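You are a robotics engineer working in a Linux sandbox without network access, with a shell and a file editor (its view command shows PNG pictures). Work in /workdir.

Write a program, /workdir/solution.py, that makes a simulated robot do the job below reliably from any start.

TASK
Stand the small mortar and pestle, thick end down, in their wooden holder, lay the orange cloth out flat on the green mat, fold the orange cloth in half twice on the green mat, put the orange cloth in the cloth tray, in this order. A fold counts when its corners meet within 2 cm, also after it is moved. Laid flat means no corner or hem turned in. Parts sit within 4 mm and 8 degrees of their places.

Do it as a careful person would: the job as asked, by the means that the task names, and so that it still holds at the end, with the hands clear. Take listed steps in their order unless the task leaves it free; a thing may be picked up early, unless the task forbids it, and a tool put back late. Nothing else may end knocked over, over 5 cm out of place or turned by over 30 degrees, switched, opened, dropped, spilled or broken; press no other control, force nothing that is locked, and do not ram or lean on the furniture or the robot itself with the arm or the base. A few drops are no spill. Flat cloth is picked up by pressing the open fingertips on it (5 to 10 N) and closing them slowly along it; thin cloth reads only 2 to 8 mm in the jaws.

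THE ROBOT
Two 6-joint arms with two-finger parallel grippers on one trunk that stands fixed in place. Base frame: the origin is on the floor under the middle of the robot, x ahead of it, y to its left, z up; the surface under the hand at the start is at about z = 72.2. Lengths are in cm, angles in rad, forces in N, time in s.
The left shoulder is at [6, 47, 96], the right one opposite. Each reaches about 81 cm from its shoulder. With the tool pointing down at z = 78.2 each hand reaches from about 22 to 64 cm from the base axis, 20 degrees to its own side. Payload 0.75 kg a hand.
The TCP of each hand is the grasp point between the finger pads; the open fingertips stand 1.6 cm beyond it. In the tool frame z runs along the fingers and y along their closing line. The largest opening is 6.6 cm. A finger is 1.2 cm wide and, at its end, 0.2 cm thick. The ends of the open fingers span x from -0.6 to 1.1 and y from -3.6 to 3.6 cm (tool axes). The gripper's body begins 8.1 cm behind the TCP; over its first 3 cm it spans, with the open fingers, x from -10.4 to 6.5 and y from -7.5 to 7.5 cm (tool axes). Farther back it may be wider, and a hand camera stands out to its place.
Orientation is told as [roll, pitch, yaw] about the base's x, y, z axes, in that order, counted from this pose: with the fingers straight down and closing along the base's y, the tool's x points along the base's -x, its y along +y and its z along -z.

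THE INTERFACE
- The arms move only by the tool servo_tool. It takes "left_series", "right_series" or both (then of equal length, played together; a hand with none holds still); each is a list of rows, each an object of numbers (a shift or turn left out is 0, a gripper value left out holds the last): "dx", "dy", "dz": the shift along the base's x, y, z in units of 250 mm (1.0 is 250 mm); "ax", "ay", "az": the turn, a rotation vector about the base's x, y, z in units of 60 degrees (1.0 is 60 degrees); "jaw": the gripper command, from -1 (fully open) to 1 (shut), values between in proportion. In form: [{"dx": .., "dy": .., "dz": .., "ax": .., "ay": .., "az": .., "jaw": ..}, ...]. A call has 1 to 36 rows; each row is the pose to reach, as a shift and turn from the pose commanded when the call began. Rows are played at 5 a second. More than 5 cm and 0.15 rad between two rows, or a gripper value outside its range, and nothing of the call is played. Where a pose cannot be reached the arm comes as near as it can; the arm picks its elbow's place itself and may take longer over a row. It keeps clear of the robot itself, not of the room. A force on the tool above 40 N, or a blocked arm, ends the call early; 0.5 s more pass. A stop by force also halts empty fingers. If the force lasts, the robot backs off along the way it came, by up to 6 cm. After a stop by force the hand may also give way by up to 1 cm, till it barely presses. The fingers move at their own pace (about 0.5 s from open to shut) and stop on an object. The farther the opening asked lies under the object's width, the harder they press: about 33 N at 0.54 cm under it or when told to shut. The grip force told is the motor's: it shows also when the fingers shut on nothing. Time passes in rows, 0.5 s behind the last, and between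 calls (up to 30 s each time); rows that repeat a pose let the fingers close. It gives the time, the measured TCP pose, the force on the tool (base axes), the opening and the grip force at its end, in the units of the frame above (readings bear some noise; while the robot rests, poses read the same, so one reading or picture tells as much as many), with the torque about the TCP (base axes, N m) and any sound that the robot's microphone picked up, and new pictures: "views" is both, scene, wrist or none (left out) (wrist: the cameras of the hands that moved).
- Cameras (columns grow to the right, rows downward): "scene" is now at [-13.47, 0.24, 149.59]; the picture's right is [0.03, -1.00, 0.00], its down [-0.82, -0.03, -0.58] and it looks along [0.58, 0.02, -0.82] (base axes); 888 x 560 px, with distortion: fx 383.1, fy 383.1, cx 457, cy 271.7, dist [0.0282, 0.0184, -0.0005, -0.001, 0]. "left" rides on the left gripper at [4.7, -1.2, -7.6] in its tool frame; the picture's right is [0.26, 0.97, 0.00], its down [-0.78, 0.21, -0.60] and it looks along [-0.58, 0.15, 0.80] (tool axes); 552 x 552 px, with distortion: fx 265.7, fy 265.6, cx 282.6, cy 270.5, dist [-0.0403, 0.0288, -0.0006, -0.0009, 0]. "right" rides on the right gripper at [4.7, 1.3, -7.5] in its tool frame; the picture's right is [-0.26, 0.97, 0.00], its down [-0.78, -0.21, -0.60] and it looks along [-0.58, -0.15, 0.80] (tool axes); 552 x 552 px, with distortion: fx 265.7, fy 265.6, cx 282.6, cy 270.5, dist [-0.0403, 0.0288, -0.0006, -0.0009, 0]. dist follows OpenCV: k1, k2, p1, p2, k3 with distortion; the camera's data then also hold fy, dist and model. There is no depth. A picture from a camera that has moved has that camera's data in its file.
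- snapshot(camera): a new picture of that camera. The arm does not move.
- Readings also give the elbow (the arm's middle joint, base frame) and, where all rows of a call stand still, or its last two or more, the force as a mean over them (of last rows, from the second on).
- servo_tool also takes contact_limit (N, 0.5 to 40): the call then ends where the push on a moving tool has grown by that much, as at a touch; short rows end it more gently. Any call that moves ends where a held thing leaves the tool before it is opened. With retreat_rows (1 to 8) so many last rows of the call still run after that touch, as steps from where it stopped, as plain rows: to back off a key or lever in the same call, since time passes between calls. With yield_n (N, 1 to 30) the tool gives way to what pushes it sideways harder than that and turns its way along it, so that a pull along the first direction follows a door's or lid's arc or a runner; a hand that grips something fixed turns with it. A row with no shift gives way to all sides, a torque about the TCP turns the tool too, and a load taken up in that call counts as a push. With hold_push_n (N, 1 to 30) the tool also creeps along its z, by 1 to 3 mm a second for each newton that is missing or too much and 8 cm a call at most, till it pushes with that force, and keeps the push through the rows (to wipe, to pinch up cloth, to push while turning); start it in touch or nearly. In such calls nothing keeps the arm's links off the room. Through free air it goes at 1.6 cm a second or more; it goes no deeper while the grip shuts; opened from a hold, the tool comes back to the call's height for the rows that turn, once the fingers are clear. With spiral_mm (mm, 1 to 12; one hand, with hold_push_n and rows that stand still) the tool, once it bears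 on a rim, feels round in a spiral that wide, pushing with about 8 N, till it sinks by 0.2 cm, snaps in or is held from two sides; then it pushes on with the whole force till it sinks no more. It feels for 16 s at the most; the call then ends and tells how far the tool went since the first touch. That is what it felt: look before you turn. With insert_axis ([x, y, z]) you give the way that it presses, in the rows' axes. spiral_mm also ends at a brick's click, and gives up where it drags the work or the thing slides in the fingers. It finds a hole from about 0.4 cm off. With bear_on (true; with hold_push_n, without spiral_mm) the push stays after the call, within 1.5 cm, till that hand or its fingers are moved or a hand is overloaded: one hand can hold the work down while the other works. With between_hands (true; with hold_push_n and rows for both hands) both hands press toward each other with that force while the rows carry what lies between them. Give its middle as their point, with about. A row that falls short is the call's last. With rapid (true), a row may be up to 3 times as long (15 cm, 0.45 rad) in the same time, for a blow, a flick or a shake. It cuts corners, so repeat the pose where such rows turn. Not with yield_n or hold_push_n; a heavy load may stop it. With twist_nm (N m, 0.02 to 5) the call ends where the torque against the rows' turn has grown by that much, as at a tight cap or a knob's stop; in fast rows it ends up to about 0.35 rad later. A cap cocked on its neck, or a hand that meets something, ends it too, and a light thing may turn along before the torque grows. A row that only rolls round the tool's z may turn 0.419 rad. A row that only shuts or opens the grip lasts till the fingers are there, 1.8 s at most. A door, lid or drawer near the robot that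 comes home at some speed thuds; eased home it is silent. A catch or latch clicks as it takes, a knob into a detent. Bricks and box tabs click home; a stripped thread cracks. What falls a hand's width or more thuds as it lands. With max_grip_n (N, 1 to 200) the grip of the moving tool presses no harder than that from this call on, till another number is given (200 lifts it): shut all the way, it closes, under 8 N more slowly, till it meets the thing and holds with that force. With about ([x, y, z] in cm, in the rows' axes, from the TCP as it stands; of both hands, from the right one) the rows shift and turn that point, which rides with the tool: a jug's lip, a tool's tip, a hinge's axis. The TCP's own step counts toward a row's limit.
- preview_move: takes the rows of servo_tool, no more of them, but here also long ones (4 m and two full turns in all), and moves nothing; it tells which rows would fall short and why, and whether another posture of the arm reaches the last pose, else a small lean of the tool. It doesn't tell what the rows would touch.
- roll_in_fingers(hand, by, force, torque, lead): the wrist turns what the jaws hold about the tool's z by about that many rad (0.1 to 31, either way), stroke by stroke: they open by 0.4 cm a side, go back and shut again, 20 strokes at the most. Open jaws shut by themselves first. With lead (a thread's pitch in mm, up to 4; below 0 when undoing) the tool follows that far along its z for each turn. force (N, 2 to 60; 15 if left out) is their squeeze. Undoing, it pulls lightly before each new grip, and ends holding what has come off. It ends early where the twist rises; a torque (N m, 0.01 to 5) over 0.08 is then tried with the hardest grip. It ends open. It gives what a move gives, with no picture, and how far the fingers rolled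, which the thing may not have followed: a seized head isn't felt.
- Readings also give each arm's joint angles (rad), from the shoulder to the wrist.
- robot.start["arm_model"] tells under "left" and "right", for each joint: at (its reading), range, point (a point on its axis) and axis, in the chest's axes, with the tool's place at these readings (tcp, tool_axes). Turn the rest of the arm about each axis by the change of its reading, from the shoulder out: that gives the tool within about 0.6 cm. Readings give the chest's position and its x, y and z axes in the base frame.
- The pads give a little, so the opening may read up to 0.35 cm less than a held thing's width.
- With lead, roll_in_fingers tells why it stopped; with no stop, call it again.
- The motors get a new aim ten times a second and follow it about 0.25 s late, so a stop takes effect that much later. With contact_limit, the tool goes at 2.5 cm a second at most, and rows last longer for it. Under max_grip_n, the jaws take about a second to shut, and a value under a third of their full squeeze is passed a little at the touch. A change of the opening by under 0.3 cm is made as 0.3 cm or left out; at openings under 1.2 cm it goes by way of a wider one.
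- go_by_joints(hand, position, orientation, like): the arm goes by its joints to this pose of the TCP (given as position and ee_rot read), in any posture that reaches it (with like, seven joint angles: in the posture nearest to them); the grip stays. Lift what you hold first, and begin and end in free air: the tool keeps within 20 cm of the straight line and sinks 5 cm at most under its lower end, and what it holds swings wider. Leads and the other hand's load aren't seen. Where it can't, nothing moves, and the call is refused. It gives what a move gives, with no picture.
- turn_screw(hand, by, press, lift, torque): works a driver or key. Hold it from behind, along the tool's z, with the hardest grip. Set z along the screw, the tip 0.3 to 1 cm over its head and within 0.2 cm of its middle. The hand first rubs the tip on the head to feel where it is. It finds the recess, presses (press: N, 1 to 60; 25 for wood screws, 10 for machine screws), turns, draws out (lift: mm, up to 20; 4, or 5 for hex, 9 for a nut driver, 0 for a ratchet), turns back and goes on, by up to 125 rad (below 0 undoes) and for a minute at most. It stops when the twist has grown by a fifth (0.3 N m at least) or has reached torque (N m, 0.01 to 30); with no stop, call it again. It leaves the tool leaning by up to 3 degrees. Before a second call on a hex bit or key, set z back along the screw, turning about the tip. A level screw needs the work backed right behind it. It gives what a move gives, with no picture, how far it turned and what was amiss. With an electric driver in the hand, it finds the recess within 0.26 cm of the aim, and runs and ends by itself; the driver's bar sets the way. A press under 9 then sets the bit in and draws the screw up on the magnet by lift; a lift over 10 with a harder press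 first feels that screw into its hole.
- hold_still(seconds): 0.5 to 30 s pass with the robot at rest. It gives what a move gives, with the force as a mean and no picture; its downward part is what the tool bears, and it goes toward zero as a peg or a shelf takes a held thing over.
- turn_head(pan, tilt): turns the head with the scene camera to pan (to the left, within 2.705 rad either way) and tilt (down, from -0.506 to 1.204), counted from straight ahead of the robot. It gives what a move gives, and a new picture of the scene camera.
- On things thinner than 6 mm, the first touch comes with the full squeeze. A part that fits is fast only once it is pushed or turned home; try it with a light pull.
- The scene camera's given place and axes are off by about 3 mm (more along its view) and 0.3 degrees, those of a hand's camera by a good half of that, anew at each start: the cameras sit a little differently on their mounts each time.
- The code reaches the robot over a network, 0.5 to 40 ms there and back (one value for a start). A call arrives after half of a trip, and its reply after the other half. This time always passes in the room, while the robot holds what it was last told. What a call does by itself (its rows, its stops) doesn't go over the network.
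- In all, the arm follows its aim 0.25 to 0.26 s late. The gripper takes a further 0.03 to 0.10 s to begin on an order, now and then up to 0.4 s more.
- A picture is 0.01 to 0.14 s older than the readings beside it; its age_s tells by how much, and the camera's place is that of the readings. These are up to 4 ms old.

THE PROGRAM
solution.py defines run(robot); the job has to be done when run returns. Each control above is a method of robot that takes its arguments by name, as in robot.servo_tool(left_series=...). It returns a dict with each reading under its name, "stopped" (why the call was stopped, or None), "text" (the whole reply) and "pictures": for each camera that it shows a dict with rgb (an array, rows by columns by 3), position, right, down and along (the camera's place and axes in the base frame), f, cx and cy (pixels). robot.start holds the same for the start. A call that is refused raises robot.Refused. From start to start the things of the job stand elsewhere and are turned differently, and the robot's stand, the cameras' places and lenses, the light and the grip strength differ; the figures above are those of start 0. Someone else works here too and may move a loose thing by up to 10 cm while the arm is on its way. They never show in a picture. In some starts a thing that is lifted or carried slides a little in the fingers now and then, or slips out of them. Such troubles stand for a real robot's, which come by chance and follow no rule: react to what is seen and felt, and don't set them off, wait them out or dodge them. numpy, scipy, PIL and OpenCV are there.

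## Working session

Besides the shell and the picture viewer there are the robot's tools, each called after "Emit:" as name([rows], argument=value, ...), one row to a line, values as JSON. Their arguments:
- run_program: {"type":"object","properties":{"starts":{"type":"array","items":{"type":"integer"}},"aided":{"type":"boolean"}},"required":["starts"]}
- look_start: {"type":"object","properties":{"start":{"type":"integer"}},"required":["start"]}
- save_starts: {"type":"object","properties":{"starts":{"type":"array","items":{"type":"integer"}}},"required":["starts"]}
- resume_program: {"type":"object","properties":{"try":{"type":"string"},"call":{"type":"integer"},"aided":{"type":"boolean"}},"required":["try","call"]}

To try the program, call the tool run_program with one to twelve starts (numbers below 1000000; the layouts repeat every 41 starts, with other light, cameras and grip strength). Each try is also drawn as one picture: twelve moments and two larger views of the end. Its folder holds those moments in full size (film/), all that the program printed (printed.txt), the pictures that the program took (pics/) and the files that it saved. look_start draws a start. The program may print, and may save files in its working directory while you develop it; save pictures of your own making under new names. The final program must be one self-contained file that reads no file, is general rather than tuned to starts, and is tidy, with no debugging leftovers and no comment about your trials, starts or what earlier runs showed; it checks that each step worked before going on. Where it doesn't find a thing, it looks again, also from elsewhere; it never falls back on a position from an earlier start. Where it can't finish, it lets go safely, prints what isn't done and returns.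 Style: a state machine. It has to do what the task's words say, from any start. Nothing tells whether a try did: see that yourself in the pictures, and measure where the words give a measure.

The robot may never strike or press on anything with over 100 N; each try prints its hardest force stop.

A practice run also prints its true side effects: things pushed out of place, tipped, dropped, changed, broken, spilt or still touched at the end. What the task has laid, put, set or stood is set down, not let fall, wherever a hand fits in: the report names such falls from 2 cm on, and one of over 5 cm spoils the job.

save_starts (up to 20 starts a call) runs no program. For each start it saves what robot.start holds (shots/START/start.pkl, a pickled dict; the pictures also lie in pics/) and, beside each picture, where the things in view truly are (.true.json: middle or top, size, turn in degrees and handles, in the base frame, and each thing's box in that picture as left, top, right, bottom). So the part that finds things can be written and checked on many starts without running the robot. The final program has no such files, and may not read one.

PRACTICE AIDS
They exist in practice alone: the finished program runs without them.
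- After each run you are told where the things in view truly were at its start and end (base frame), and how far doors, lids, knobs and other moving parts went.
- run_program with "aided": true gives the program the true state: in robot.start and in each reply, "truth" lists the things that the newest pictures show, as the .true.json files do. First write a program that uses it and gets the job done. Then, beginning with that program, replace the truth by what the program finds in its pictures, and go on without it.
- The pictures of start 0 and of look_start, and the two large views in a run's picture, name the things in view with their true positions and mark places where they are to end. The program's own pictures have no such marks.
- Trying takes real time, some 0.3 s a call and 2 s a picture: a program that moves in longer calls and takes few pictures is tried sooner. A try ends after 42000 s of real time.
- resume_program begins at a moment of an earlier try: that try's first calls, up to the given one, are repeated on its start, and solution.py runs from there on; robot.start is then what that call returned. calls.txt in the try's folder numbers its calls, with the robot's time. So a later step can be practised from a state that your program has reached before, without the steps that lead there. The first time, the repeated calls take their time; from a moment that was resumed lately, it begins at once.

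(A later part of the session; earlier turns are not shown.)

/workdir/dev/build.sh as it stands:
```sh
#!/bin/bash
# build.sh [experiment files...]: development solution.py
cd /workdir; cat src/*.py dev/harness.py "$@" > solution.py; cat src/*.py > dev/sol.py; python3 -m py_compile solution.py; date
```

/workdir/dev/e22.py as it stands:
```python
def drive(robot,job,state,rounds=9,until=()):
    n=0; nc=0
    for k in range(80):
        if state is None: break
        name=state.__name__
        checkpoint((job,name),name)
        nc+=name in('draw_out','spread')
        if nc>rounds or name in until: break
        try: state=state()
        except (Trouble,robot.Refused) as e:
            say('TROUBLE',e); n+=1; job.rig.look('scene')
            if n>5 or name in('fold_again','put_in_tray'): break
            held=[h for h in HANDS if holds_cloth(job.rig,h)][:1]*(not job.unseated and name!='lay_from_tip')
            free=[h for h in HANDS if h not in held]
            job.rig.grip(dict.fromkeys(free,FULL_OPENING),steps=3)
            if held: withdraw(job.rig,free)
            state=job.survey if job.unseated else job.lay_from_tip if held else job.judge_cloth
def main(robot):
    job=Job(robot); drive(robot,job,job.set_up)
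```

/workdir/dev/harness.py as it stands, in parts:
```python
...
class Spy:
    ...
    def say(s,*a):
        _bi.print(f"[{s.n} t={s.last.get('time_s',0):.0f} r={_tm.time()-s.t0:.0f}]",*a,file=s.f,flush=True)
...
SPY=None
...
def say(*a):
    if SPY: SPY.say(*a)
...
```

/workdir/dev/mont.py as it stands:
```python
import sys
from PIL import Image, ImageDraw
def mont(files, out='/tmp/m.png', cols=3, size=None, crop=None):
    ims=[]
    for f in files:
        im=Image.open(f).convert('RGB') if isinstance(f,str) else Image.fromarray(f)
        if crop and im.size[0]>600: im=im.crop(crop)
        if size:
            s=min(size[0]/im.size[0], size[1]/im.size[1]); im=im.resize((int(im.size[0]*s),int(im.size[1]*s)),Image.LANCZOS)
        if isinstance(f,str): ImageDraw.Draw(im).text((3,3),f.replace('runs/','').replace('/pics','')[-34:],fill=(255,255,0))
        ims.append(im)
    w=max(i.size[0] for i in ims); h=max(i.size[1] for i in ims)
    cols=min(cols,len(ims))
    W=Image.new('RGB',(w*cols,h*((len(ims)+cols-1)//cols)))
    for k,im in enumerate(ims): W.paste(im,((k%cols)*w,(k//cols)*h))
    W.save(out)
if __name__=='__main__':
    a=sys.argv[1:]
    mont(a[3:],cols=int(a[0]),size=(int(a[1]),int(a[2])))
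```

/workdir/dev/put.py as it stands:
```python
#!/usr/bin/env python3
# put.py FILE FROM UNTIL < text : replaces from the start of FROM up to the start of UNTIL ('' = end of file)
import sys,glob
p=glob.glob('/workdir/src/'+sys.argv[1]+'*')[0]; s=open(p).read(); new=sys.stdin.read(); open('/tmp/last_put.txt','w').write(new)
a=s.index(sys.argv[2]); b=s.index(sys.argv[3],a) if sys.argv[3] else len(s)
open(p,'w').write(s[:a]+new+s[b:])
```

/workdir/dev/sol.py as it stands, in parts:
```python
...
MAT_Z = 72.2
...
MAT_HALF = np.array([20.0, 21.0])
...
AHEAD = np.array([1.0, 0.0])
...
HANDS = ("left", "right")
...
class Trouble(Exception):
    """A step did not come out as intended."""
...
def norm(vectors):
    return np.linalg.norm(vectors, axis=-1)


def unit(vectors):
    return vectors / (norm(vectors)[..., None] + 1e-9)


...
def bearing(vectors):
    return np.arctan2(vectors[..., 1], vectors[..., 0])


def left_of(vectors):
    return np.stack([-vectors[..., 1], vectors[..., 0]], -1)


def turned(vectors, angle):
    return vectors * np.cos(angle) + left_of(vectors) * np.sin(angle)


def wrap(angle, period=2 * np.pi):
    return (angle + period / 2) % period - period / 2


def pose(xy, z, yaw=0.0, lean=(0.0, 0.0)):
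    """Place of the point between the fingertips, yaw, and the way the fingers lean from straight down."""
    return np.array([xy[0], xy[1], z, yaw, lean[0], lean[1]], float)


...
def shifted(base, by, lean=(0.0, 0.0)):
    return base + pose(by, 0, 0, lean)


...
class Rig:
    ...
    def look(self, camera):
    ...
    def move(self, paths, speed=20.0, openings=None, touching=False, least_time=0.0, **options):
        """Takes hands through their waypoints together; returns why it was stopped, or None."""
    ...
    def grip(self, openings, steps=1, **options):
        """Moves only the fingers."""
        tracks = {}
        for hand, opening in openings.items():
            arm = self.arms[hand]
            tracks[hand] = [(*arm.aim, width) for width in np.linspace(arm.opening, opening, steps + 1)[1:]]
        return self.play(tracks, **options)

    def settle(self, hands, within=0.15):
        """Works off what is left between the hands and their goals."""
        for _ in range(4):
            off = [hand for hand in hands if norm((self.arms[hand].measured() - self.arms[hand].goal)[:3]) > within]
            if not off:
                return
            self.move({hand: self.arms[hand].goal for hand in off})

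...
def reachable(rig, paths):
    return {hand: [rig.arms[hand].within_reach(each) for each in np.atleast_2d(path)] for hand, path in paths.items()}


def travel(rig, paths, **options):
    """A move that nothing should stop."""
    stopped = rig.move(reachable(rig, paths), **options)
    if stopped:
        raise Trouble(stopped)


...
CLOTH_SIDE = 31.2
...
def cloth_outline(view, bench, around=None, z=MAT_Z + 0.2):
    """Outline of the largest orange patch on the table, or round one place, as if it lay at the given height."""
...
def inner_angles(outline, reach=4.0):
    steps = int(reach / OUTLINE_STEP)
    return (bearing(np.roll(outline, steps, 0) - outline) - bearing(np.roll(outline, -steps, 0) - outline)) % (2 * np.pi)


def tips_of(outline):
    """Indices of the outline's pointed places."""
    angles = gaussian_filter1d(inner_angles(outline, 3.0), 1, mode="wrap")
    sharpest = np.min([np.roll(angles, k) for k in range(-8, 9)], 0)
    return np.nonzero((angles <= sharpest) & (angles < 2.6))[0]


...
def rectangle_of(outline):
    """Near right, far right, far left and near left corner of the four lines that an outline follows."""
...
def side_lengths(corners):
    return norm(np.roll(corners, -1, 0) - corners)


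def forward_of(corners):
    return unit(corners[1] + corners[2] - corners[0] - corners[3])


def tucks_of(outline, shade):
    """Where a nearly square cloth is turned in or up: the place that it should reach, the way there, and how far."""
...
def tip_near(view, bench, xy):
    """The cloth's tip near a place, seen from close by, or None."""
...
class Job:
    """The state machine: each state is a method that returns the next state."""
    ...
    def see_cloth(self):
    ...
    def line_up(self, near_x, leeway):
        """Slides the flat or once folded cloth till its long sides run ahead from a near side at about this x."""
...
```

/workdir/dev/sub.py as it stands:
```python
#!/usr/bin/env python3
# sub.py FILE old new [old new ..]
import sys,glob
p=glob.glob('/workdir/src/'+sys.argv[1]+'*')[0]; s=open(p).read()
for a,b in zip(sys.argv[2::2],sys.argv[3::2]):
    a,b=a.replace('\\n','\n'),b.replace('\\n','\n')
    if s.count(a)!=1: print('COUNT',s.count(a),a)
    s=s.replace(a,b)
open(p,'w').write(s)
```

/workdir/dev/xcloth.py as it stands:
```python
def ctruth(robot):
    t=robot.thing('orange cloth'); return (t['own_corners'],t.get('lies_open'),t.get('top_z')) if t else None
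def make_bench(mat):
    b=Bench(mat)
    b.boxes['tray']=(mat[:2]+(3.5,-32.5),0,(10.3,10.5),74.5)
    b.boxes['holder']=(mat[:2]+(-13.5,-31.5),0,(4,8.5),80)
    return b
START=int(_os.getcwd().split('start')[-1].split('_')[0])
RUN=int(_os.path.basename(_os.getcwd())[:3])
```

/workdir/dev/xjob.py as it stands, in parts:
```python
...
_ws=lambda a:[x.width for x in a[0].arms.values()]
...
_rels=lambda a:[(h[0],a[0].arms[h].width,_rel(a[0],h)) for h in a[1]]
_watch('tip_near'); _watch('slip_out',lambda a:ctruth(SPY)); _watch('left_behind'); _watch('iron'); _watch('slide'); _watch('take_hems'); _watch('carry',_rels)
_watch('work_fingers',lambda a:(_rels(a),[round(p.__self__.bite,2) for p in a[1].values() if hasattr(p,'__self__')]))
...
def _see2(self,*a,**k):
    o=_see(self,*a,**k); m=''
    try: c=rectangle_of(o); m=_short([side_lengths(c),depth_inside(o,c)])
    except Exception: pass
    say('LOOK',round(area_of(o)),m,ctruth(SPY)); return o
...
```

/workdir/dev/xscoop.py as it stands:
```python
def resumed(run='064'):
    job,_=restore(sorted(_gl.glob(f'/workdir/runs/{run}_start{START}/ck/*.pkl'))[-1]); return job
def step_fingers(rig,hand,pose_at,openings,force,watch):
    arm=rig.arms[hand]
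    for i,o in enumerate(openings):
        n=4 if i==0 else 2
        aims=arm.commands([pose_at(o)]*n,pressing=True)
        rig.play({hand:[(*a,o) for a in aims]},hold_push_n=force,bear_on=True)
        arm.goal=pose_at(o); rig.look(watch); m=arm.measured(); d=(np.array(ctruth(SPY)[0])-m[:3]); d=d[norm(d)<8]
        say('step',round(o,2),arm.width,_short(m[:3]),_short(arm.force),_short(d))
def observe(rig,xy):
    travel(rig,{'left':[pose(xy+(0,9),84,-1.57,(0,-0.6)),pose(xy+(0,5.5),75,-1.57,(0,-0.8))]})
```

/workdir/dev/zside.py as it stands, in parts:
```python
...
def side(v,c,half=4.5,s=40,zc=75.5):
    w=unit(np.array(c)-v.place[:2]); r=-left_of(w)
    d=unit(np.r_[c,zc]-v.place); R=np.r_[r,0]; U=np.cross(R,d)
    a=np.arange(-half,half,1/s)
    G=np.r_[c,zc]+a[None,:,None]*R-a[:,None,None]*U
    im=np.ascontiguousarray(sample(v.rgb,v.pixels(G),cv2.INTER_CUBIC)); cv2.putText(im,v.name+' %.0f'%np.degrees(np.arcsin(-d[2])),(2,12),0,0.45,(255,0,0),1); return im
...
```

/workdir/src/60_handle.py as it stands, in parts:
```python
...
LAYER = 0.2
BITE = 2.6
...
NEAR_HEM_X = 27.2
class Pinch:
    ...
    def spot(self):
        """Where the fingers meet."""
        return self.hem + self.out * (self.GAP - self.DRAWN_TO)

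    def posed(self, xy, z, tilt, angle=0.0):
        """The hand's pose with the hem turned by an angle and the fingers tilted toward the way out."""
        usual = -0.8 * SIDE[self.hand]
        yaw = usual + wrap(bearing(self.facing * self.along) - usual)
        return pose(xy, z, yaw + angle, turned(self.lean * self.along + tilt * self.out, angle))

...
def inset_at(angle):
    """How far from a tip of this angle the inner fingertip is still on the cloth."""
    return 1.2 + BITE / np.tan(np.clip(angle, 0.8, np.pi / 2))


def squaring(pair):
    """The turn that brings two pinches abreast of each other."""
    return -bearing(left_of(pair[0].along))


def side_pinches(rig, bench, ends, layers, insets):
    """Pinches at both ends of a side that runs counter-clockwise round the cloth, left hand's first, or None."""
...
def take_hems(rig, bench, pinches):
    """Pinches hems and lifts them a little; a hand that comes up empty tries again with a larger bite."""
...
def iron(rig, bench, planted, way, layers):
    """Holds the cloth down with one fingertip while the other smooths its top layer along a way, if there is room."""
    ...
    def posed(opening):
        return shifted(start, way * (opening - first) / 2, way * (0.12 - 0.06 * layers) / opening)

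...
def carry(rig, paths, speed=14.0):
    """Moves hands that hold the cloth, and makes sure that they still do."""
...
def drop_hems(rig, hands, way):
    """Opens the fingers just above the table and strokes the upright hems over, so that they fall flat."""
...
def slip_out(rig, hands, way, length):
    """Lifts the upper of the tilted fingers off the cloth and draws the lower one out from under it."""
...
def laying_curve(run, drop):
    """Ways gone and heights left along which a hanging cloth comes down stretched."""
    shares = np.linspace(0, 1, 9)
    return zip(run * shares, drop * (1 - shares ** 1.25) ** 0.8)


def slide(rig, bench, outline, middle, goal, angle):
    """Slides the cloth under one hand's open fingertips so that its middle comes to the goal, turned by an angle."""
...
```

View /tmp/m.png

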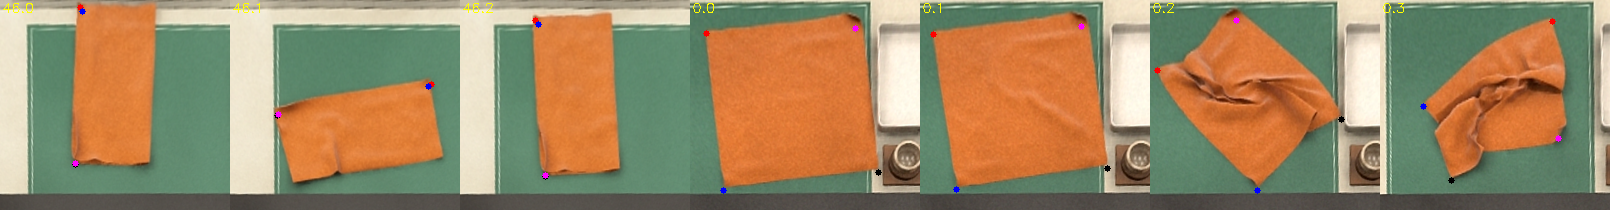

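```bash
cd /workdir; cp dev/old_60_v3.py src/60_handle.py; sed -i "s/ _watch('iron');/ _watch('twirl'); _watch('iron');/" dev/xjob.py
dev/sub.py 60 'PRESS_DRIFT = 0.5' 'PRESS_DRIFT = 0.3' '        for spot in spots[np.argsort(-SIDE[hand] * spots @ heading(np.pi / 2 - angle / 2) + 0.1 * norm(spots))]:' '        for spot in spots[np.argsort(0.1 * norm(spots) - spots @ (SIDE[hand] * heading(np.pi / 2 - angle / 2) + lead))]:' '    shares = np.linspace(0, 1, 7)\n' '    lead = 0.5 * unit(goal - middle) * AHEAD * (abs(angle) < 0.2)\n    shares = np.linspace(0, 1, 7)\n' '        for _ in range(3):\n            if not rig.move(reachable(rig, {pinch.hand: raised' '        for pinch in pinches:\n            pinch.hem = pinch.hem + PRESS_DRIFT * pinch.along\n        for _ in range(3):\n            if not rig.move(reachable(rig, {pinch.hand: raised' 'BITE = 2.6\n' 'BITE = 2.6\nOVERHANG = 0.9\n'
dev/put.py 50 'def likely_hems' 'def rectangle_of' <<'E'
def likely_hems(outline, shade):
    """Stretches between tips: how unlike a whole hem, or else a diagonal, each looks, its ends, and the angles there."""
    angles = inner_angles(outline)
    for first, second in product(tips_of(outline), repeat=2):
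        ends, at_ends = outline[[first, second]], angles[[first, second]]
        inward, length = left_of(unit(ends[1] - ends[0])), norm(ends[1] - ends[0])
        between = np.roll(outline, -first, 0)[:(second - first) % len(outline) + 1]
        offsets = np.abs((between - ends[0]) @ inward)
        if length > 14 and max(offsets[12], offsets[-13]) < 2.2:
            rounded = np.clip(shade(between[6:-6] + 0.5 * inward).mean() - 0.06, 0, 0.1)
            as_hem = 0.06 * abs(length - CLOTH_SIDE) + 0.2 * max(0, length - CLOTH_SIDE - 1)
            as_hem += 0.8 * np.abs(at_ends - 1.62).sum() + 0.3 * offsets.max() + 10 * rounded
            yield min(as_hem, 1.8 + 0.1 * max(0, 38 - length) + 0.1 * offsets.max()), ends, at_ends


E
grep -n "OUTLINE_STEP =" src/*
dev/put.py 80 '    def judge_cloth' '    def draw_out' <<'E'
    def judge_cloth(self):
        """Chooses the next step toward a flat cloth; one that brings no gain gives way to a more thorough one."""
        self.see_cloth()
        if self.open_share > NEARLY_OPEN:
            if not tucks_of(self.outline, self.shade):
                return self.centre_on_mat
            if not self.smoothed or self.smoothed[-1] < min(0.96, self.open_share - 0.015):
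                return self.smooth
        stuck = len(self.spread_from) > 2 and self.open_share < min(NEARLY_OPEN, self.spread_from[-2] + 0.05)
        return self.spread if self.laid_along.any() and len(self.spread_from) < 8 and not stuck else self.draw_out

E
dev/sub.py 80 '        self.draws = 1 if self.spread_from else self.draws + 1\n' '' 'self.draws, self.spread_from, self.smoothed, self.slid = 0, [], [], False' 'self.spread_from, self.smoothed, self.slid = [], [], False' 'HEAP_TOP = 80.0\n' 'HEAP_TOP = 80.0\nNEARLY_OPEN = 0.86\nCREASE_X = 26.0\nFOLD_INSET = 2.0\n'
dev/put.py 80 '    def spread(self)' '    def smooth' <<'E'
    def sides_to_take(self):
        """Ends and end angles of the sides to hang the cloth from, the most promising first."""
        if self.open_share > NEARLY_OPEN:
            corners = rectangle_of(self.outline)
            tucks = tucks_of(self.outline, self.shade)
            worst = max(tucks, key=lambda tuck: tuck[2])[0] if tucks else corners.mean(0)
            sides = [(0.1 * norm(corners[[i - 1, i]] - worst).min(), corners[[i - 1, i]], np.full(2, 1.3)) for i in range(4)]
        else:
            sides = [(doubt + 2 * max(0.0, left_of(unit(ends[0] - ends[1])) @ self.laid_along - 0.4), ends, angles)
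                     for doubt, ends, angles in likely_hems(self.outline, self.shade)]
        sides.sort(key=lambda side: side[0] + 0.01 * side[1][:, 0].mean() + self.dice.uniform(0, 0.1))
        return [side[1:] for side in sides[:5]]

    def spread(self):
        """Takes the cloth by both ends of a side."""
        rig, bench = self.rig, self.bench
        for ends, angles in self.sides_to_take():
            plans = (side_pinches(rig, bench, ends, 1, inset_at(angles) + more) for more in product((0, 2.3), repeat=2))
            self.pinches = next(filter(None, plans), None)
            if self.pinches:
                self.spread_from.append(self.open_share)
                self.smoothed, self.slid = [], 0
                take_hems(rig, bench, self.pinches)
                return self.lay_from_side
            if self.slid < (self.open_share > 0.62) + (self.open_share > NEARLY_OPEN):
                self.slid += 1
                middle, angle = self.outline.mean(0), wrap(-np.pi / 2 - bearing(ends[1] - ends[0]))
                goal = (NEAR_HEM_X + 1, self.lane(2)) - turned(ends.mean(0) - middle, angle)
                slide(rig, bench, self.outline, middle, goal, angle)
                self.see_cloth()
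                self.laid_along = turned(self.laid_along, angle)
                return self.spread
        return self.draw_out

    def lay_from_side(self):
        """Hangs the cloth from both hands and lays it ahead on the mat; one that turns out short is laid nearer."""
        rig, bench, pinches = self.rig, self.bench, self.pinches
        angle = squaring(pinches)
        middle = (pinches[0].spot + pinches[1].spot) / 2
        forward = np.sign(turned(pinches[0].out, angle)[0])

        def through(stations):
            return {pinch.hand: [pinch.posed(xy + turned(pinch.spot - middle, share * angle), z, lean * forward, share * angle)
                                 for xy, z, lean, share in stations] for pinch in pinches}

        def laying(end_x):
            return [(start + (gone, 0), MAT_Z + 1.1 + left, 0.008 * gone, 1) for gone, left in laying_curve(end_x - start[0], 27)]

        lane = np.clip(-12, bench.mat[1] - 15, bench.mat[1] - 11) + norm(pinches[1].spot - middle)
        centre = np.array([36.0, lane])
        start = np.array([max(21.0, bench.mat[0] - MAT_HALF[0] + 1), lane])
        end_x = min(bench.mat[0] + MAT_HALF[0], NEAR_HEM_X + CLOTH_SIDE) - OVERHANG - 0.5
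        carry(rig, through([(middle + share * (centre - middle), 80 + 26 * share ** 0.7, 0, share)
                            for share in (0.1, 0.4, 0.7, 1.0)] + [(start, 104, 0, 1)]))
        carry(rig, through(laying(end_x)))
        outline = cloth_outline(rig.look("scene"), bench)
        spare = 0.0 if outline is None else min(outline[:, 0].min() - NEAR_HEM_X - 1, 14.0)
        if spare > 3:
            carry(rig, through(laying(end_x)[::-2]), speed=18)
            carry(rig, through(laying(end_x - spare)))
        drop_hems(rig, HANDS, AHEAD)
        self.laid_along = AHEAD
        return self.judge_cloth

E
dev/put.py 80 '    def fold(self, layers' '    def put_in_tray' <<'E'
    def fold(self, layers):
        """Lifts the near hem, draws the cloth in by it, and takes it over to the far hem."""
        rig, bench = self.rig, self.bench
        corners = self.line_up(NEAR_HEM_X + 0.4 * layers, 1.4)
        ahead = forward_of(corners)
        pinches = side_pinches(rig, bench, corners[[3, 0]], layers, [FOLD_INSET] * 2)
        if pinches is None:
            raise Trouble("the near hem is out of reach")
        take_hems(rig, bench, pinches)
        back = (pinches[0].spot[0] + pinches[1].spot[0]) / 2 - CREASE_X
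        creases = np.array([pinch.spot - back * ahead for pinch in pinches])

        def through(stations):
            return {pinch.hand: [pinch.posed(crease + ahead * gone, MAT_Z + layers * LAYER + height, tilt)
                                 for gone, height, tilt in stations] for pinch, crease in zip(pinches, creases)}

        if layers > 1:
            carry(rig, through([(back + 4, 5.0, 0.0)]), speed=8)
            rig.look("scene")
        probe(rig)
        carry(rig, through([(back - 1, 8.0, -0.1), (-1 - 1.5 * layers, 17.0, -0.1), (0.0, 13.5, -0.25)]), speed=10)
        expected = [pinch.tip + (CLOTH_SIDE / 2 - back + 1.3) * ahead for pinch in pinches]
        seen = [tip_near(rig.look(pinch.hand), bench, place) for pinch, place in zip(pinches, expected)]
        misses = np.array([tip - place for tip, place in zip(seen, expected) if tip is not None])
        if not len(misses):
            raise Trouble("the far corners are not in sight")
        aside = (misses[0] if layers > 1 else misses.mean(0)) @ left_of(ahead)
        creases += aside * left_of(ahead) + np.outer(misses @ ahead, ahead)
        carry(rig, through([(4.0, 10.3, 0.15), (9.0, 5.8, 0.5), (CLOTH_SIDE / 2 - OVERHANG - 0.2, 1.2, 0.75)]), speed=10)
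        rig.settle(HANDS, 0.25)
        for pinch in pinches:
            rig.look(pinch.hand)
        slip_out(rig, HANDS, ahead, BITE)
        for pinch in pinches:
            rig.look(pinch.hand)

    def fold_once(self):
        self.fold(1)
        self.see_cloth()
        return self.fold_again

    def fold_again(self):
        self.fold(2)
        corners = rectangle_of(self.see_cloth())
        ahead = forward_of(corners)
        iron(self.rig, self.bench, corners[2] - 7.5 * ahead - 2 * left_of(ahead), ahead, 2)
        self.see_cloth()
        return self.put_in_tray

E
cat >> dev/xjob.py <<'E'
def probe(rig):
    for n in (8,3,200):
        rig.grip(dict.fromkeys(HANDS,0.0),steps=4,max_grip_n=n); say('probe',n,_ws([rig]))
E
cat > dev/e28.py <<'E'
def main(robot):
    job=resumed('064' if START>40 else '058'); job.see_cloth()
    drive(robot,job,job.fold_once if job.open_share>0.8 else job.fold_again if job.open_share>0.4 else job.put_in_tray,until=('judge_cloth',))
E
dev/build.sh dev/xcloth.py dev/xjob.py dev/xscoop.py dev/e22.py dev/e28.py
```

```text
src/20_mat.py:3:OUTLINE_STEP = 0.25
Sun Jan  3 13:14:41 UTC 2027
```

Emit:
resume_program(try="064_start46", call=236, aided=true)

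```text
start 46: the program ran to its end; ended at 324 s after 2 calls; force stops 0; side effects: none; picture: runs/068_start46/film.png
truly, at the start (base frame, cm): small cream mortar middle [25.4, 21.0, 73.7], turned -96.0 degrees; small cream pestle middle [25.1, 28.3, 75.5], turned -97.0 degrees; orange cloth middle [40.5, 25.7, 73.9], its own corners [[45.3, 21.0, 72.3], [36.0, 20.7, 72.1], [41.4, 18.0, 77.3], [47.0, 36.7, 72.1]], 27% lying open; green mat top [36.5, -7.0, 72.2], turned -90.0 degrees; cloth tray top [40.0, -39.5, 72.4], turned -90.0 degrees
truly, at the end (base frame, cm): small cream mortar middle [22.6, -34.6, 74.5], turned -93.0 degrees; small cream pestle middle [22.5, -43.7, 76.3], turned -95.0 degrees; orange cloth middle [44.5, -2.8, 72.4], its own corners [[60.6, 3.9, 72.5], [59.9, 3.5, 73.3], [29.1, 4.8, 73.5], [29.4, 4.8, 73.4]], 51% lying open; green mat top [36.5, -7.0, 72.2], turned -90.0 degrees; cloth tray top [40.0, -39.5, 72.4], turned -90.0 degrees; wooden mortar holder middle [22.6, -38.8, 73.7], turned -90.0 degrees; cloth tray middle [40.0, -39.5, 73.2], turned -90.0 degrees
```

Emit:
resume_program(try="064_start60", call=215, aided=true)

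```text
start 60: the program ran to its end; ended at 358 s after 34 calls; force stops 0; side effects: none; picture: runs/069_start60/film.png
truly, at the start (base frame, cm): small cream mortar middle [31.7, 38.6, 73.7], turned -101.0 degrees; small cream pestle middle [24.6, 43.0, 75.5], turned 28.0 degrees; orange cloth middle [49.9, 42.3, 74.0], its own corners [[54.8, 37.2, 72.1], [45.3, 35.6, 72.1], [49.2, 44.4, 76.5], [55.6, 54.3, 72.1]], 24% lying open; green mat top [41.5, 8.0, 72.2], turned -90.0 degrees; cloth tray top [45.0, -24.5, 72.4], turned -90.0 degrees; wooden mortar holder middle [28.0, -23.5, 73.7], turned -90.0 degrees; cloth tray middle [45.0, -24.5, 73.2], turned -90.0 degrees
truly, at the end (base frame, cm): small cream mortar middle [28.1, -19.4, 74.5], turned -100.0 degrees; small cream pestle middle [28.1, -28.5, 76.3], turned 24.0 degrees; orange cloth middle [45.1, 4.1, 72.5], its own corners [[61.6, 10.4, 73.2], [31.8, 13.1, 73.8], [30.9, 12.4, 72.3], [61.4, 9.0, 72.3]], 51% lying open; green mat top [41.5, 8.0, 72.2], turned -90.0 degrees; cloth tray top [45.0, -24.5, 72.4], turned -90.0 degrees; wooden mortar holder middle [28.1, -23.7, 73.7], turned -90.0 degrees; cloth tray middle [45.0, -24.5, 73.2], turned -90.0 degrees
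```

```bash
cd /workdir; cut -c1-200 runs/06[89]*/log.txt; python3 dev/vw.py 8 245 '068*:*' '069*:*'
```

```text
[1 t=324 r=1] LOOK 507 [[32.06, 15.82, 32.32, 15.71], [-0.64, 0.07, -0.25, -1.11]] ([[60.6, 3.9, 72.5], [59.9, 3.5, 73.3], [29.1, 4.8, 73.5], [29.4, 4.8, 73.4]], 0.51, 74.0)
[1 t=324 r=1] checkpoint fold_again
[1 t=324 r=1] TROUBLE the hands cannot slide the cloth from where it lies
[2 t=324 r=2] end
[1 t=306 r=1] LOOK 996 [[31.27, 31.52, 31.62, 31.78], [-0.45, -0.06, -0.37, -0.69]] ([[29.1, -8.5, 72.3], [28.4, 23.0, 72.3], [59.5, 23.2, 72.5], [60.5, -7.8, 72.3]], 1.0, 73.0)
[1 t=306 r=1] checkpoint fold_once
[3 t=310 r=4]   tip_near   [27.26, 23.7] -> [27.45, 23.12] 
[4 t=310 r=5]   tip_near   [28.13, -8.07] -> [28.17, -7.98] 
[7 t=321 r=36]   work_fingers  0.0 5.0 -> None ([('l', 0.35, (1, [1.6, 0.7, -0.1])), ('r', 0.28, (0, [2.2, 0.5, -1.1]))], [2.6, 2.6])
[8 t=322 r=40]   take_hems   [('P', 'l', [28.5, 20.85], [-1.0, -0.03], 0.06, 1), ('P', 'r', [29.22, -5.65], [-1.0, -0.03], 0.06, 1)] -> None 
[9 t=324 r=43] probe 8 [0.24, 0.24]
[10 t=325 r=47] probe 3 [0.28, 0.24]
[11 t=326 r=50] probe 200 [0.21, 0.24]
[12 t=329 r=58]   carry  -> None [('l', 0.21, (1, [1.8, 0.9, 0.2])), ('r', 0.24, (0, [2.8, 0.1, -0.5]))]
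[13 t=329 r=59]   tip_near   [41.49, 23.35] -> [43.15, 24.0] 
[14 t=329 r=60]   tip_near   [42.21, -7.75] -> [44.31, -6.77] 
[15 t=333 r=70]   carry  -> None [('l', 0.21, (1, [1.6, 0.6, -0.6])), ('r', 0.24, (0, [2.9, -1.3, -1.2]))]
[23 t=339 r=91]   slip_out  ['left', 'right'] [1.0, 0.02] 2.6 -> None ([[46.4, -7.2, 74.2], [44.8, 21.3, 75.1], [45.0, 23.4, 72.4], [45.7, -7.1, 72.3]], 0.51, 75.1)
[27 t=343 r=98] LOOK 495 [[15.68, 30.79, 15.76, 32.19], [-0.65, 0.09, -0.46, -0.66]] ([[46.6, -7.3, 73.7], [45.9, 22.6, 74.0], [45.0, 23.4, 72.3], [45.7, -7.1, 72.3]], 0.51, 74.0)
[27 t=343 r=98] checkpoint fold_again
[32 t=358 r=123]   slide   <379> [38.25, 8.59] [44.1, 4.25] 1.57 -> None 
[33 t=358 r=124] LOOK 504 [[32.13, 15.93, 31.35, 15.89], [-0.74, -0.11, 0.2, -1.17]] ([[61.6, 10.4, 73.2], [31.8, 13.1, 73.8], [30.9, 12.4, 72.3], [61.4, 9.0, 72.3]], 0.51, 73.8)
[33 t=358 r=124] TROUBLE the hands cannot slide the cloth from where it lies
[34 t=358 r=125] end
```

View /tmp/m.png

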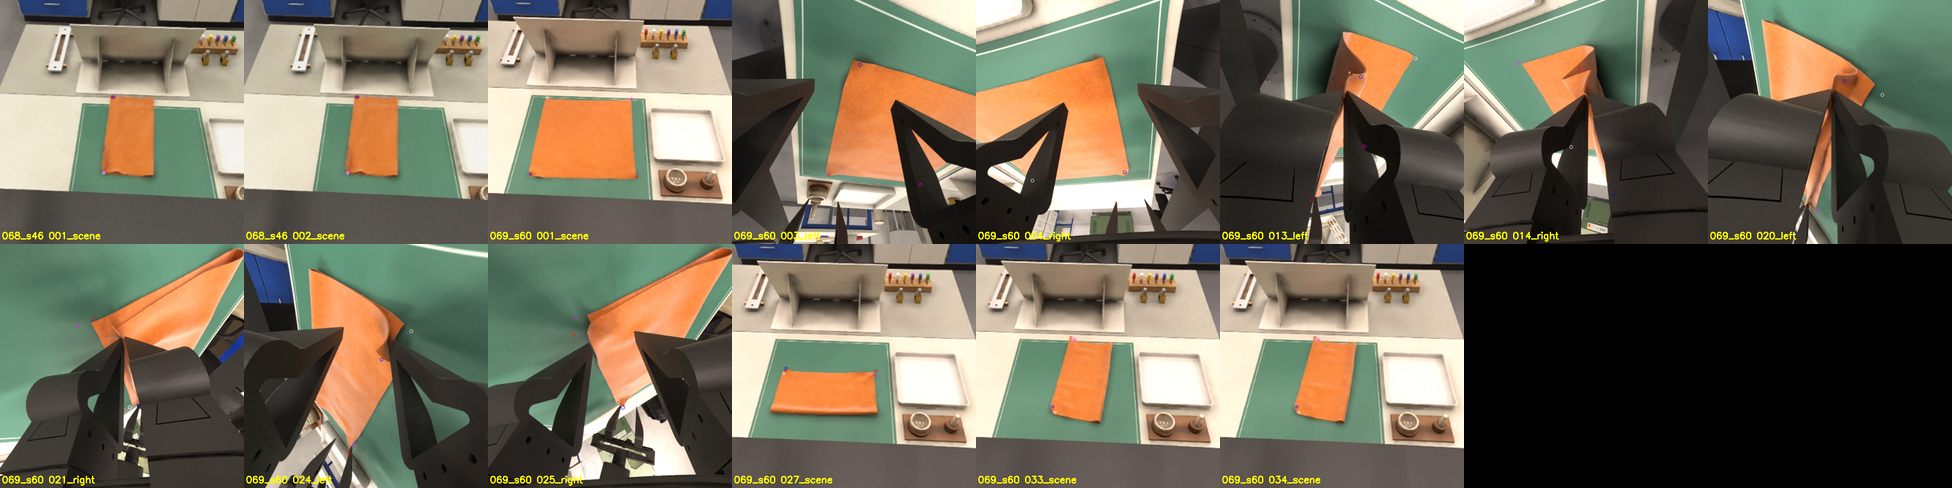

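```bash
cd /workdir; dev/sub.py 60 '    lead = 0.5 * unit(goal - middle) * AHEAD * (abs(angle) < 0.2)\n' '' '    def path_of(hand, lean):' '    def path_of(hand, lean, skew):' '        for spot in spots[np.argsort(0.1 * norm(spots) - spots @ (SIDE[hand] * heading(np.pi / 2 - angle / 2) + lead))]:' '        way = SIDE[hand] * heading(np.pi / 2 - angle / 2 + skew) + 0.5 * unit(goal - middle) * AHEAD * (abs(angle) < 0.2)\n        for spot in spots[np.argsort(0.1 * norm(spots) - spots @ way)]:' '    for lean in (0.3, 0.55, 0.8):\n        paths = {hand: path_of(hand, lean) for hand in HANDS}' '    for lean, skew in product((0.3, 0.55, 0.8), (0.0, 0.9, -0.9)):\n        paths = {hand: path_of(hand, lean, skew) for hand in HANDS}'
dev/put.py 80 '    def line_up' '    def centre_on_mat' <<'E'
    def line_up(self, leeway):
        """Slides the flat or once folded cloth till it runs ahead from a near side where the hands have room."""
        for _ in range(4):
            corners = rectangle_of(self.outline)
            lengths, angle = side_lengths(corners), -bearing(forward_of(corners))
            if lengths[0] < 0.7 * lengths[1]:
                angle += np.pi / 2
            folded = lengths.min() < 0.7 * lengths.max()
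            goal = np.array([NEAR_HEM_X + (lengths.max() if folded else lengths[0]) / 2, self.lane(4 if folded else 2)])
            if -0.9 < corners[:, 0].min() - NEAR_HEM_X < leeway and abs(angle) < 0.12 and abs(corners.mean(0) - goal)[1] < 3:
                return corners
            slide(self.rig, self.bench, self.outline, corners.mean(0), goal, angle)
            self.see_cloth()
        raise Trouble("the cloth does not slide into place")

E
dev/sub.py 80 'self.line_up(NEAR_HEM_X - 1.0, 1.5)' 'self.line_up(1.2)' 'self.line_up(NEAR_HEM_X + 0.4 * layers, 1.4)' 'self.line_up(4.0)' '(9.0, 5.8, 0.5), (CLOTH_SIDE / 2 - OVERHANG - 0.2, 1.2, 0.75)]' '(9.0, 5.8, 0.6), (12.9, 2.8, 0.8)]' '        slip_out(rig, HANDS, ahead, BITE)' '        slip_out(rig, HANDS, ahead)' '(-1 - 1.5 * layers, 17.0, -0.1)' '(-2.5 - layers, 18.0, -0.1)'
dev/put.py 60 'def slip_out' 'def laying_curve' <<'E'
def slip_out(rig, hands, way):
    """Opens the tilted fingers and draws them off the hems, which sink flat."""
    rig.grip(dict.fromkeys(hands, 1.6), steps=2)
    rig.move(reachable(rig, {hand: shifted(rig.arms[hand].goal, 3.5 * way) for hand in hands}), speed=5)


E
cat >> dev/xjob.py <<'E'
def pairs(c):
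    c=np.array(c); o=np.argsort(c[:,2],kind='stable'); out=[]
    for i in o:
        j=next(j for j in o if norm(c[i]-c[j])<9)
        if j!=i: out.append((int(i),int(j),*(c[i]-c[j]).round(1).tolist()))
    return out,round(float(max(norm(a-b) for a in c for b in c if norm(a-b)<9)),1)
def _see3(self):
    o=_see2(self); t=ctruth(SPY)
    if t and t[1]<0.6: say('PAIRS',*pairs(t[0]))
    return o
Job.see_cloth=_see3
E
dev/build.sh dev/xcloth.py dev/xjob.py dev/xscoop.py dev/e22.py dev/e28.py
```

```text
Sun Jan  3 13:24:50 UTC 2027
```

Emit:
resume_program(try="064_start46", call=236, aided=true)

```text
start 46: the program ran to its end; ended at 423 s after 48 calls; force stops 0; side effects: none; picture: runs/070_start46/film.png
truly, at the start (base frame, cm): small cream mortar middle [25.4, 21.0, 73.7], turned -96.0 degrees; small cream pestle middle [25.1, 28.3, 75.5], turned -97.0 degrees; orange cloth middle [40.5, 25.7, 73.9], its own corners [[45.3, 21.0, 72.3], [36.0, 20.7, 72.1], [41.4, 18.0, 77.3], [47.0, 36.7, 72.1]], 27% lying open; green mat top [36.5, -7.0, 72.2], turned -90.0 degrees; cloth tray top [40.0, -39.5, 72.4], turned -90.0 degrees
truly, at the end (base frame, cm): small cream mortar middle [22.6, -34.6, 74.5], turned -93.0 degrees; small cream pestle middle [22.5, -43.7, 76.3], turned -95.0 degrees; orange cloth middle [39.0, -32.8, 73.6], its own corners [[28.5, -27.6, 74.0], [28.7, -27.7, 74.6], [28.1, -28.2, 75.1], [44.3, -43.2, 73.3]], 30% lying open; green mat top [36.5, -7.0, 72.2], turned -90.0 degrees; cloth tray top [39.7, -39.6, 72.4], turned -91.0 degrees; wooden mortar holder middle [22.6, -38.8, 73.7], turned -90.0 degrees; cloth tray middle [39.7, -39.6, 73.2], turned -91.0 degrees
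```

Emit:
resume_program(try="064_start60", call=215, aided=true)

```text
start 60: the program ran to its end; ended at 456 s after 77 calls; force stops 0; side effects: none; picture: runs/071_start60/film.png
truly, at the start (base frame, cm): small cream mortar middle [31.7, 38.6, 73.7], turned -101.0 degrees; small cream pestle middle [24.6, 43.0, 75.5], turned 28.0 degrees; orange cloth middle [49.9, 42.3, 74.0], its own corners [[54.8, 37.2, 72.1], [45.3, 35.6, 72.1], [49.2, 44.4, 76.5], [55.6, 54.3, 72.1]], 24% lying open; green mat top [41.5, 8.0, 72.2], turned -90.0 degrees; cloth tray top [45.0, -24.5, 72.4], turned -90.0 degrees; wooden mortar holder middle [28.0, -23.5, 73.7], turned -90.0 degrees; cloth tray middle [45.0, -24.5, 73.2], turned -90.0 degrees
truly, at the end (base frame, cm): small cream mortar middle [28.1, -19.4, 74.5], turned -100.0 degrees; small cream pestle middle [28.1, -28.5, 76.3], turned 24.0 degrees; orange cloth middle [44.5, -19.7, 73.7], its own corners [[34.2, -13.5, 75.0], [40.3, -11.0, 73.7], [41.8, -26.4, 73.5], [34.4, -12.2, 74.0]], 29% lying open; green mat top [41.5, 8.0, 72.2], turned -90.0 degrees; cloth tray top [45.2, -24.7, 72.4], turned -91.0 degrees; wooden mortar holder middle [28.1, -23.7, 73.7], turned -90.0 degrees; cloth tray middle [45.2, -24.7, 73.2], turned -91.0 degrees
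```

```bash
cd /workdir; cat runs/07[01]*/log.txt | grep -v -e LOOK -e take_hems| cut -c1-170; python3 dev/vw.py 10 196 '070*:*' '071*:*'
```

```text
[1 t=324 r=1] PAIRS [(1, 0, -0.7, -0.4, 0.8), (2, 3, -0.3, 0.0, 0.1)] 1.1
[1 t=324 r=1] checkpoint fold_again
[3 t=329 r=5]   tip_near   [29.46, 5.74] -> [29.32, 5.38] 
[4 t=329 r=5]   tip_near   [29.1, -9.97] -> [28.85, -9.81] 
[7 t=335 r=25]   work_fingers  0.0 5.0 -> None ([('l', 0.15, (3, [-1.4, 1.0, -1.4])), ('r', 0.42, None)], [2.6, 2.6])
[9 t=338 r=35]   carry  -> None [('l', 0.15, (2, [-1.6, 0.2, -1.9])), ('r', 0.2, None)]
[11 t=340 r=40] probe 8 [0.2, 0.27]
[12 t=341 r=44] probe 3 [0.2, 0.28]
[13 t=342 r=48] probe 200 [0.15, 0.2]
[14 t=346 r=59]   carry  -> None [('l', 0.15, (2, [-1.9, 0.5, -1.9])), ('r', 0.2, None)]
[15 t=346 r=59]   tip_near   [41.82, 4.89] -> [41.95, 5.48] 
[16 t=346 r=60]   tip_near   [41.35, -10.31] -> [43.53, -10.14] 
[17 t=349 r=69]   carry  -> None [('l', 0.15, (2, [-1.8, 0.2, -1.3])), ('r', 0.2, None)]
[23 t=354 r=82]   slip_out  ['left', 'right'] [1.0, -0.04] -> None ([[41.4, 5.1, 72.7], [40.9, 4.8, 73.2], [40.7, 5.9, 73.5], [27.1, -9.2, 75.1]], 0.27, 75.1)
[27 t=358 r=88] PAIRS [(1, 0, -0.5, -0.3, 0.5), (2, 0, -0.7, 0.8, 0.8)] 1.3
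[30 t=368 r=113]   work_fingers  6.6 3.0 -> None ([('l', 6.57, (1, [1.2, 4.1, 0.2]))], [])
[31 t=369 r=116]   iron   [34.4, 3.62] [1.0, 0.08] 2 -> None 
[33 t=372 r=120] PAIRS [(1, 0, -0.3, 0.0, 0.1), (2, 0, -0.6, 0.8, 0.2)] 1.0
[33 t=372 r=120] checkpoint put_in_tray
[37 t=383 r=159]   twirl  [35.26, -2.71] [40.06, -14.8] 1.64 -> None 
[39 t=389 r=166] PAIRS [(1, 0, 0.0, -0.3, 0.2), (2, 0, -0.9, -0.6, 0.3)] 1.1
[42 t=404 r=237]   work_fingers  0.0 6.0 -> None ([('r', 0.17, (3, [-0.0, -5.1, -1.9]))], [])
[44 t=406 r=247]   carry  -> None [('r', 0.17, (3, [-1.2, -4.7, 0.6]))]
[45 t=410 r=263]   carry  -> None [('r', 0.17, (3, [-2.3, -4.3, -0.1]))]
[46 t=419 r=302]   work_fingers  6.6 3.0 -> None ([('r', 6.57, (3, [-2.5, -4.1, -0.9]))], [])
[48 t=423 r=306] PAIRS [(1, 0, 0.2, -0.1, 0.6), (2, 0, -0.4, -0.6, 1.1)] 1.3
[48 t=423 r=306] end
[1 t=306 r=1] checkpoint fold_once
[3 t=310 r=5]   tip_near   [27.25, 23.7] -> [27.56, 23.06] 
[4 t=310 r=6]   tip_near   [28.14, -8.08] -> [28.13, -7.89] 
[7 t=321 r=47]   work_fingers  0.0 5.0 -> None ([('l', 0.35, (1, [1.8, 0.3, -0.2])), ('r', 0.94, (0, [2.4, -0.2, -1.1]))], [2.6, 2.6])
[9 t=324 r=58] probe 8 [0.21, 0.17]
[10 t=325 r=63] probe 3 [0.24, 0.21]
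[11 t=326 r=68] probe 200 [0.17, 0.14]
[12 t=330 r=81]   carry  -> None [('l', 0.17, (1, [1.3, -0.2, 1.0])), ('r', 0.14, (0, [2.4, -0.5, -1.1]))]
[13 t=330 r=82]   tip_near   [41.59, 23.29] -> [42.46, 23.72] 
[14 t=330 r=83]   tip_near   [42.15, -7.66] -> [43.26, -6.99] 
[15 t=333 r=96]   carry  -> None [('l', 0.17, (1, [1.1, -0.4, 0.3])), ('r', 0.14, (0, [2.2, -1.0, -2.0]))]
[19 t=336 r=108]   slip_out  ['left', 'right'] [1.0, 0.02] -> None ([[43.3, -7.0, 73.0], [41.0, 23.4, 74.1], [43.0, 23.3, 72.3], [44.1, -7.4, 72.3]], 0.51, 74.1)
[23 t=340 r=113] PAIRS [(0, 3, -0.8, 0.4, 0.7), (1, 2, -2.0, 0.1, 1.8)] 2.7
[23 t=340 r=113] checkpoint fold_again
[28 t=354 r=146]   slide   <376> [34.79, 8.57] [43.16, 4.25] 1.53 -> None 
[29 t=354 r=147] PAIRS [(0, 3, -0.4, -0.7, 0.7), (1, 2, -0.2, -2.0, 1.8)] 2.7
[31 t=359 r=151]   tip_near   [27.63, 12.41] -> [28.94, 12.34] 
[32 t=359 r=151]   tip_near   [27.61, -3.53] -> [27.1, -3.17] 
[35 t=370 r=193]   work_fingers  0.0 5.0 -> None ([('l', 0.17, (2, [-0.9, 0.5, -0.1])), ('r', 0.24, None)], [2.6, 2.6])
[37 t=373 r=207]   carry  -> None [('l', 0.17, (1, [0.8, -0.9, -2.0])), ('r', 0.17, None)]
[39 t=374 r=212] probe 8 [0.17, 0.17]
[40 t=376 r=218] probe 3 [0.17, 0.17]
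[41 t=377 r=223] probe 200 [0.17, 0.17]
[42 t=380 r=237]   carry  -> None [('l', 0.17, (1, [0.8, -0.9, -1.7])), ('r', 0.17, None)]
[43 t=380 r=238]   tip_near   [43.32, 12.05] -> [41.87, 14.47] 
[44 t=380 r=239]   tip_near   [41.47, -3.46] -> [44.08, -1.19] 
[45 t=384 r=256]   carry  -> None [('l', 0.17, (1, [0.9, -0.6, -2.4])), ('r', 0.17, None)]
[52 t=389 r=281]   slip_out  ['left', 'right'] [1.0, -0.02] -> None ([[41.6, 14.0, 72.9], [40.4, 13.5, 72.7], [27.9, -4.2, 72.3], [43.0, 13.7, 72.3]], 0.28, 76.2)
[56 t=394 r=289] PAIRS [(1, 3, -2.6, -0.2, 0.4), (0, 3, -1.4, 0.3, 0.6)] 2.6
[59 t=403 r=319]   work_fingers  6.6 3.0 -> None ([('l', 6.51, None)], [])
[60 t=404 r=324]   iron   [35.11, 11.71] [0.99, 0.16] 2 -> None 
[62 t=407 r=327] PAIRS [(0, 3, -1.3, 0.7, 0.3), (1, 3, -1.1, 0.3, 0.3)] 1.5
[62 t=407 r=327] checkpoint put_in_tray
[66 t=418 r=365]   twirl  [38.61, 5.88] [41.0, -1.0] 1.73 -> None 
[68 t=424 r=375] PAIRS [(0, 3, -0.5, -1.4, 0.1), (1, 3, -0.4, -1.2, 0.1)] 1.5
[71 t=441 r=470]   work_fingers  0.0 6.0 -> None ([('r', 0.88, (2, [3.1, -5.4, 0.2]))], [])
[73 t=443 r=479]   carry  -> None [('r', 0.8, (2, [2.3, -4.5, 3.2]))]
[74 t=447 r=498]   carry  -> None [('r', 0.8, (2, [-4.1, 1.1, 0.9]))]
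[75 t=452 r=528]   work_fingers  6.6 3.0 -> None ([('r', 6.58, (2, [-3.9, 2.7, -0.6]))], [])
[77 t=456 r=535] PAIRS [(3, 1, -5.9, -1.2, 0.3), (0, 1, -6.1, -2.5, 1.3)] 6.7
[77 t=456 r=535] end
```

View /tmp/m.png

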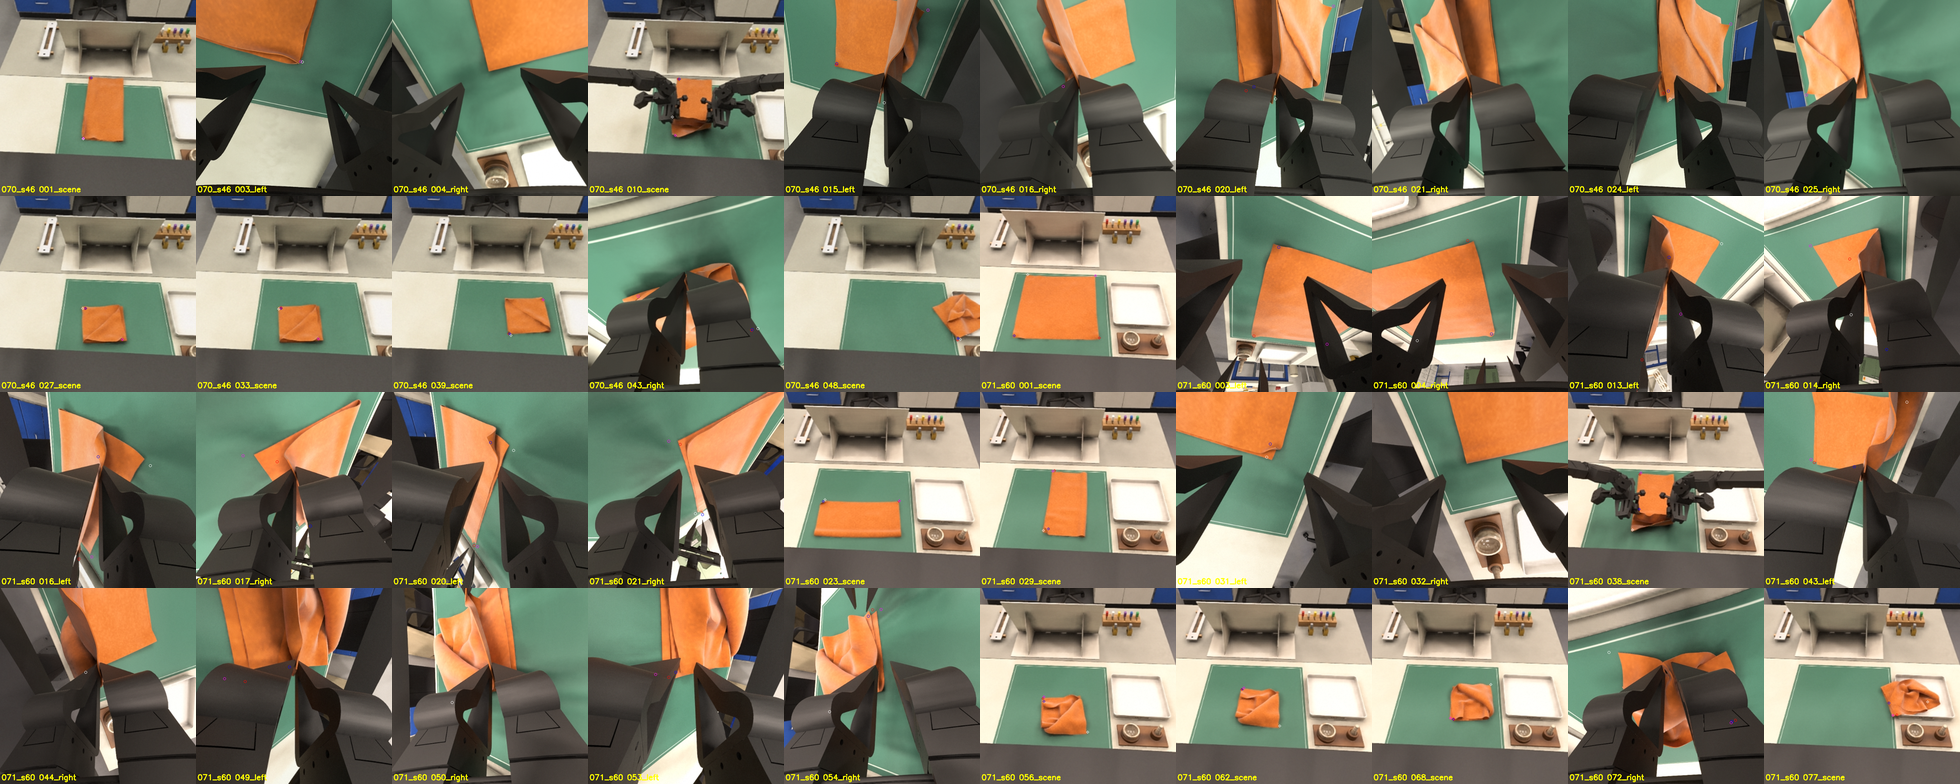

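```bash
cd /workdir
cat > dev/e29.py <<'E'
def main(robot):
    job=resumed(); rig,bench=job.rig,job.bench
    c=rectangle_of(job.see_cloth())
    l,p=side_pinches(rig,bench,c[[3,0]],2,[2,1.5])
    take_hems(rig,bench,[p])
    xy=l.tip+(0,0); travel(rig,{'left':[pose(xy+(-1,9),84,-1.3,(0.15,-0.6)),pose(xy+(-1,2.5),75.5,-1.3,(0.2,-0.75))]})
    for f,h,t in ((0.5,3,-0.3),(1,5,-0.4),(2,7,-0.4),(3,9,-0.4),(4,11,-0.4),(5,13,-0.4)):
        carry(rig,{'right':p.posed(p.spot-f*p.out,MAT_Z+h,t)}); rig.look('left'); say(h,ctruth(SPY))
E
dev/build.sh dev/xcloth.py dev/xjob.py dev/xscoop.py dev/e29.py
```

```text
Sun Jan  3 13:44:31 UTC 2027
```

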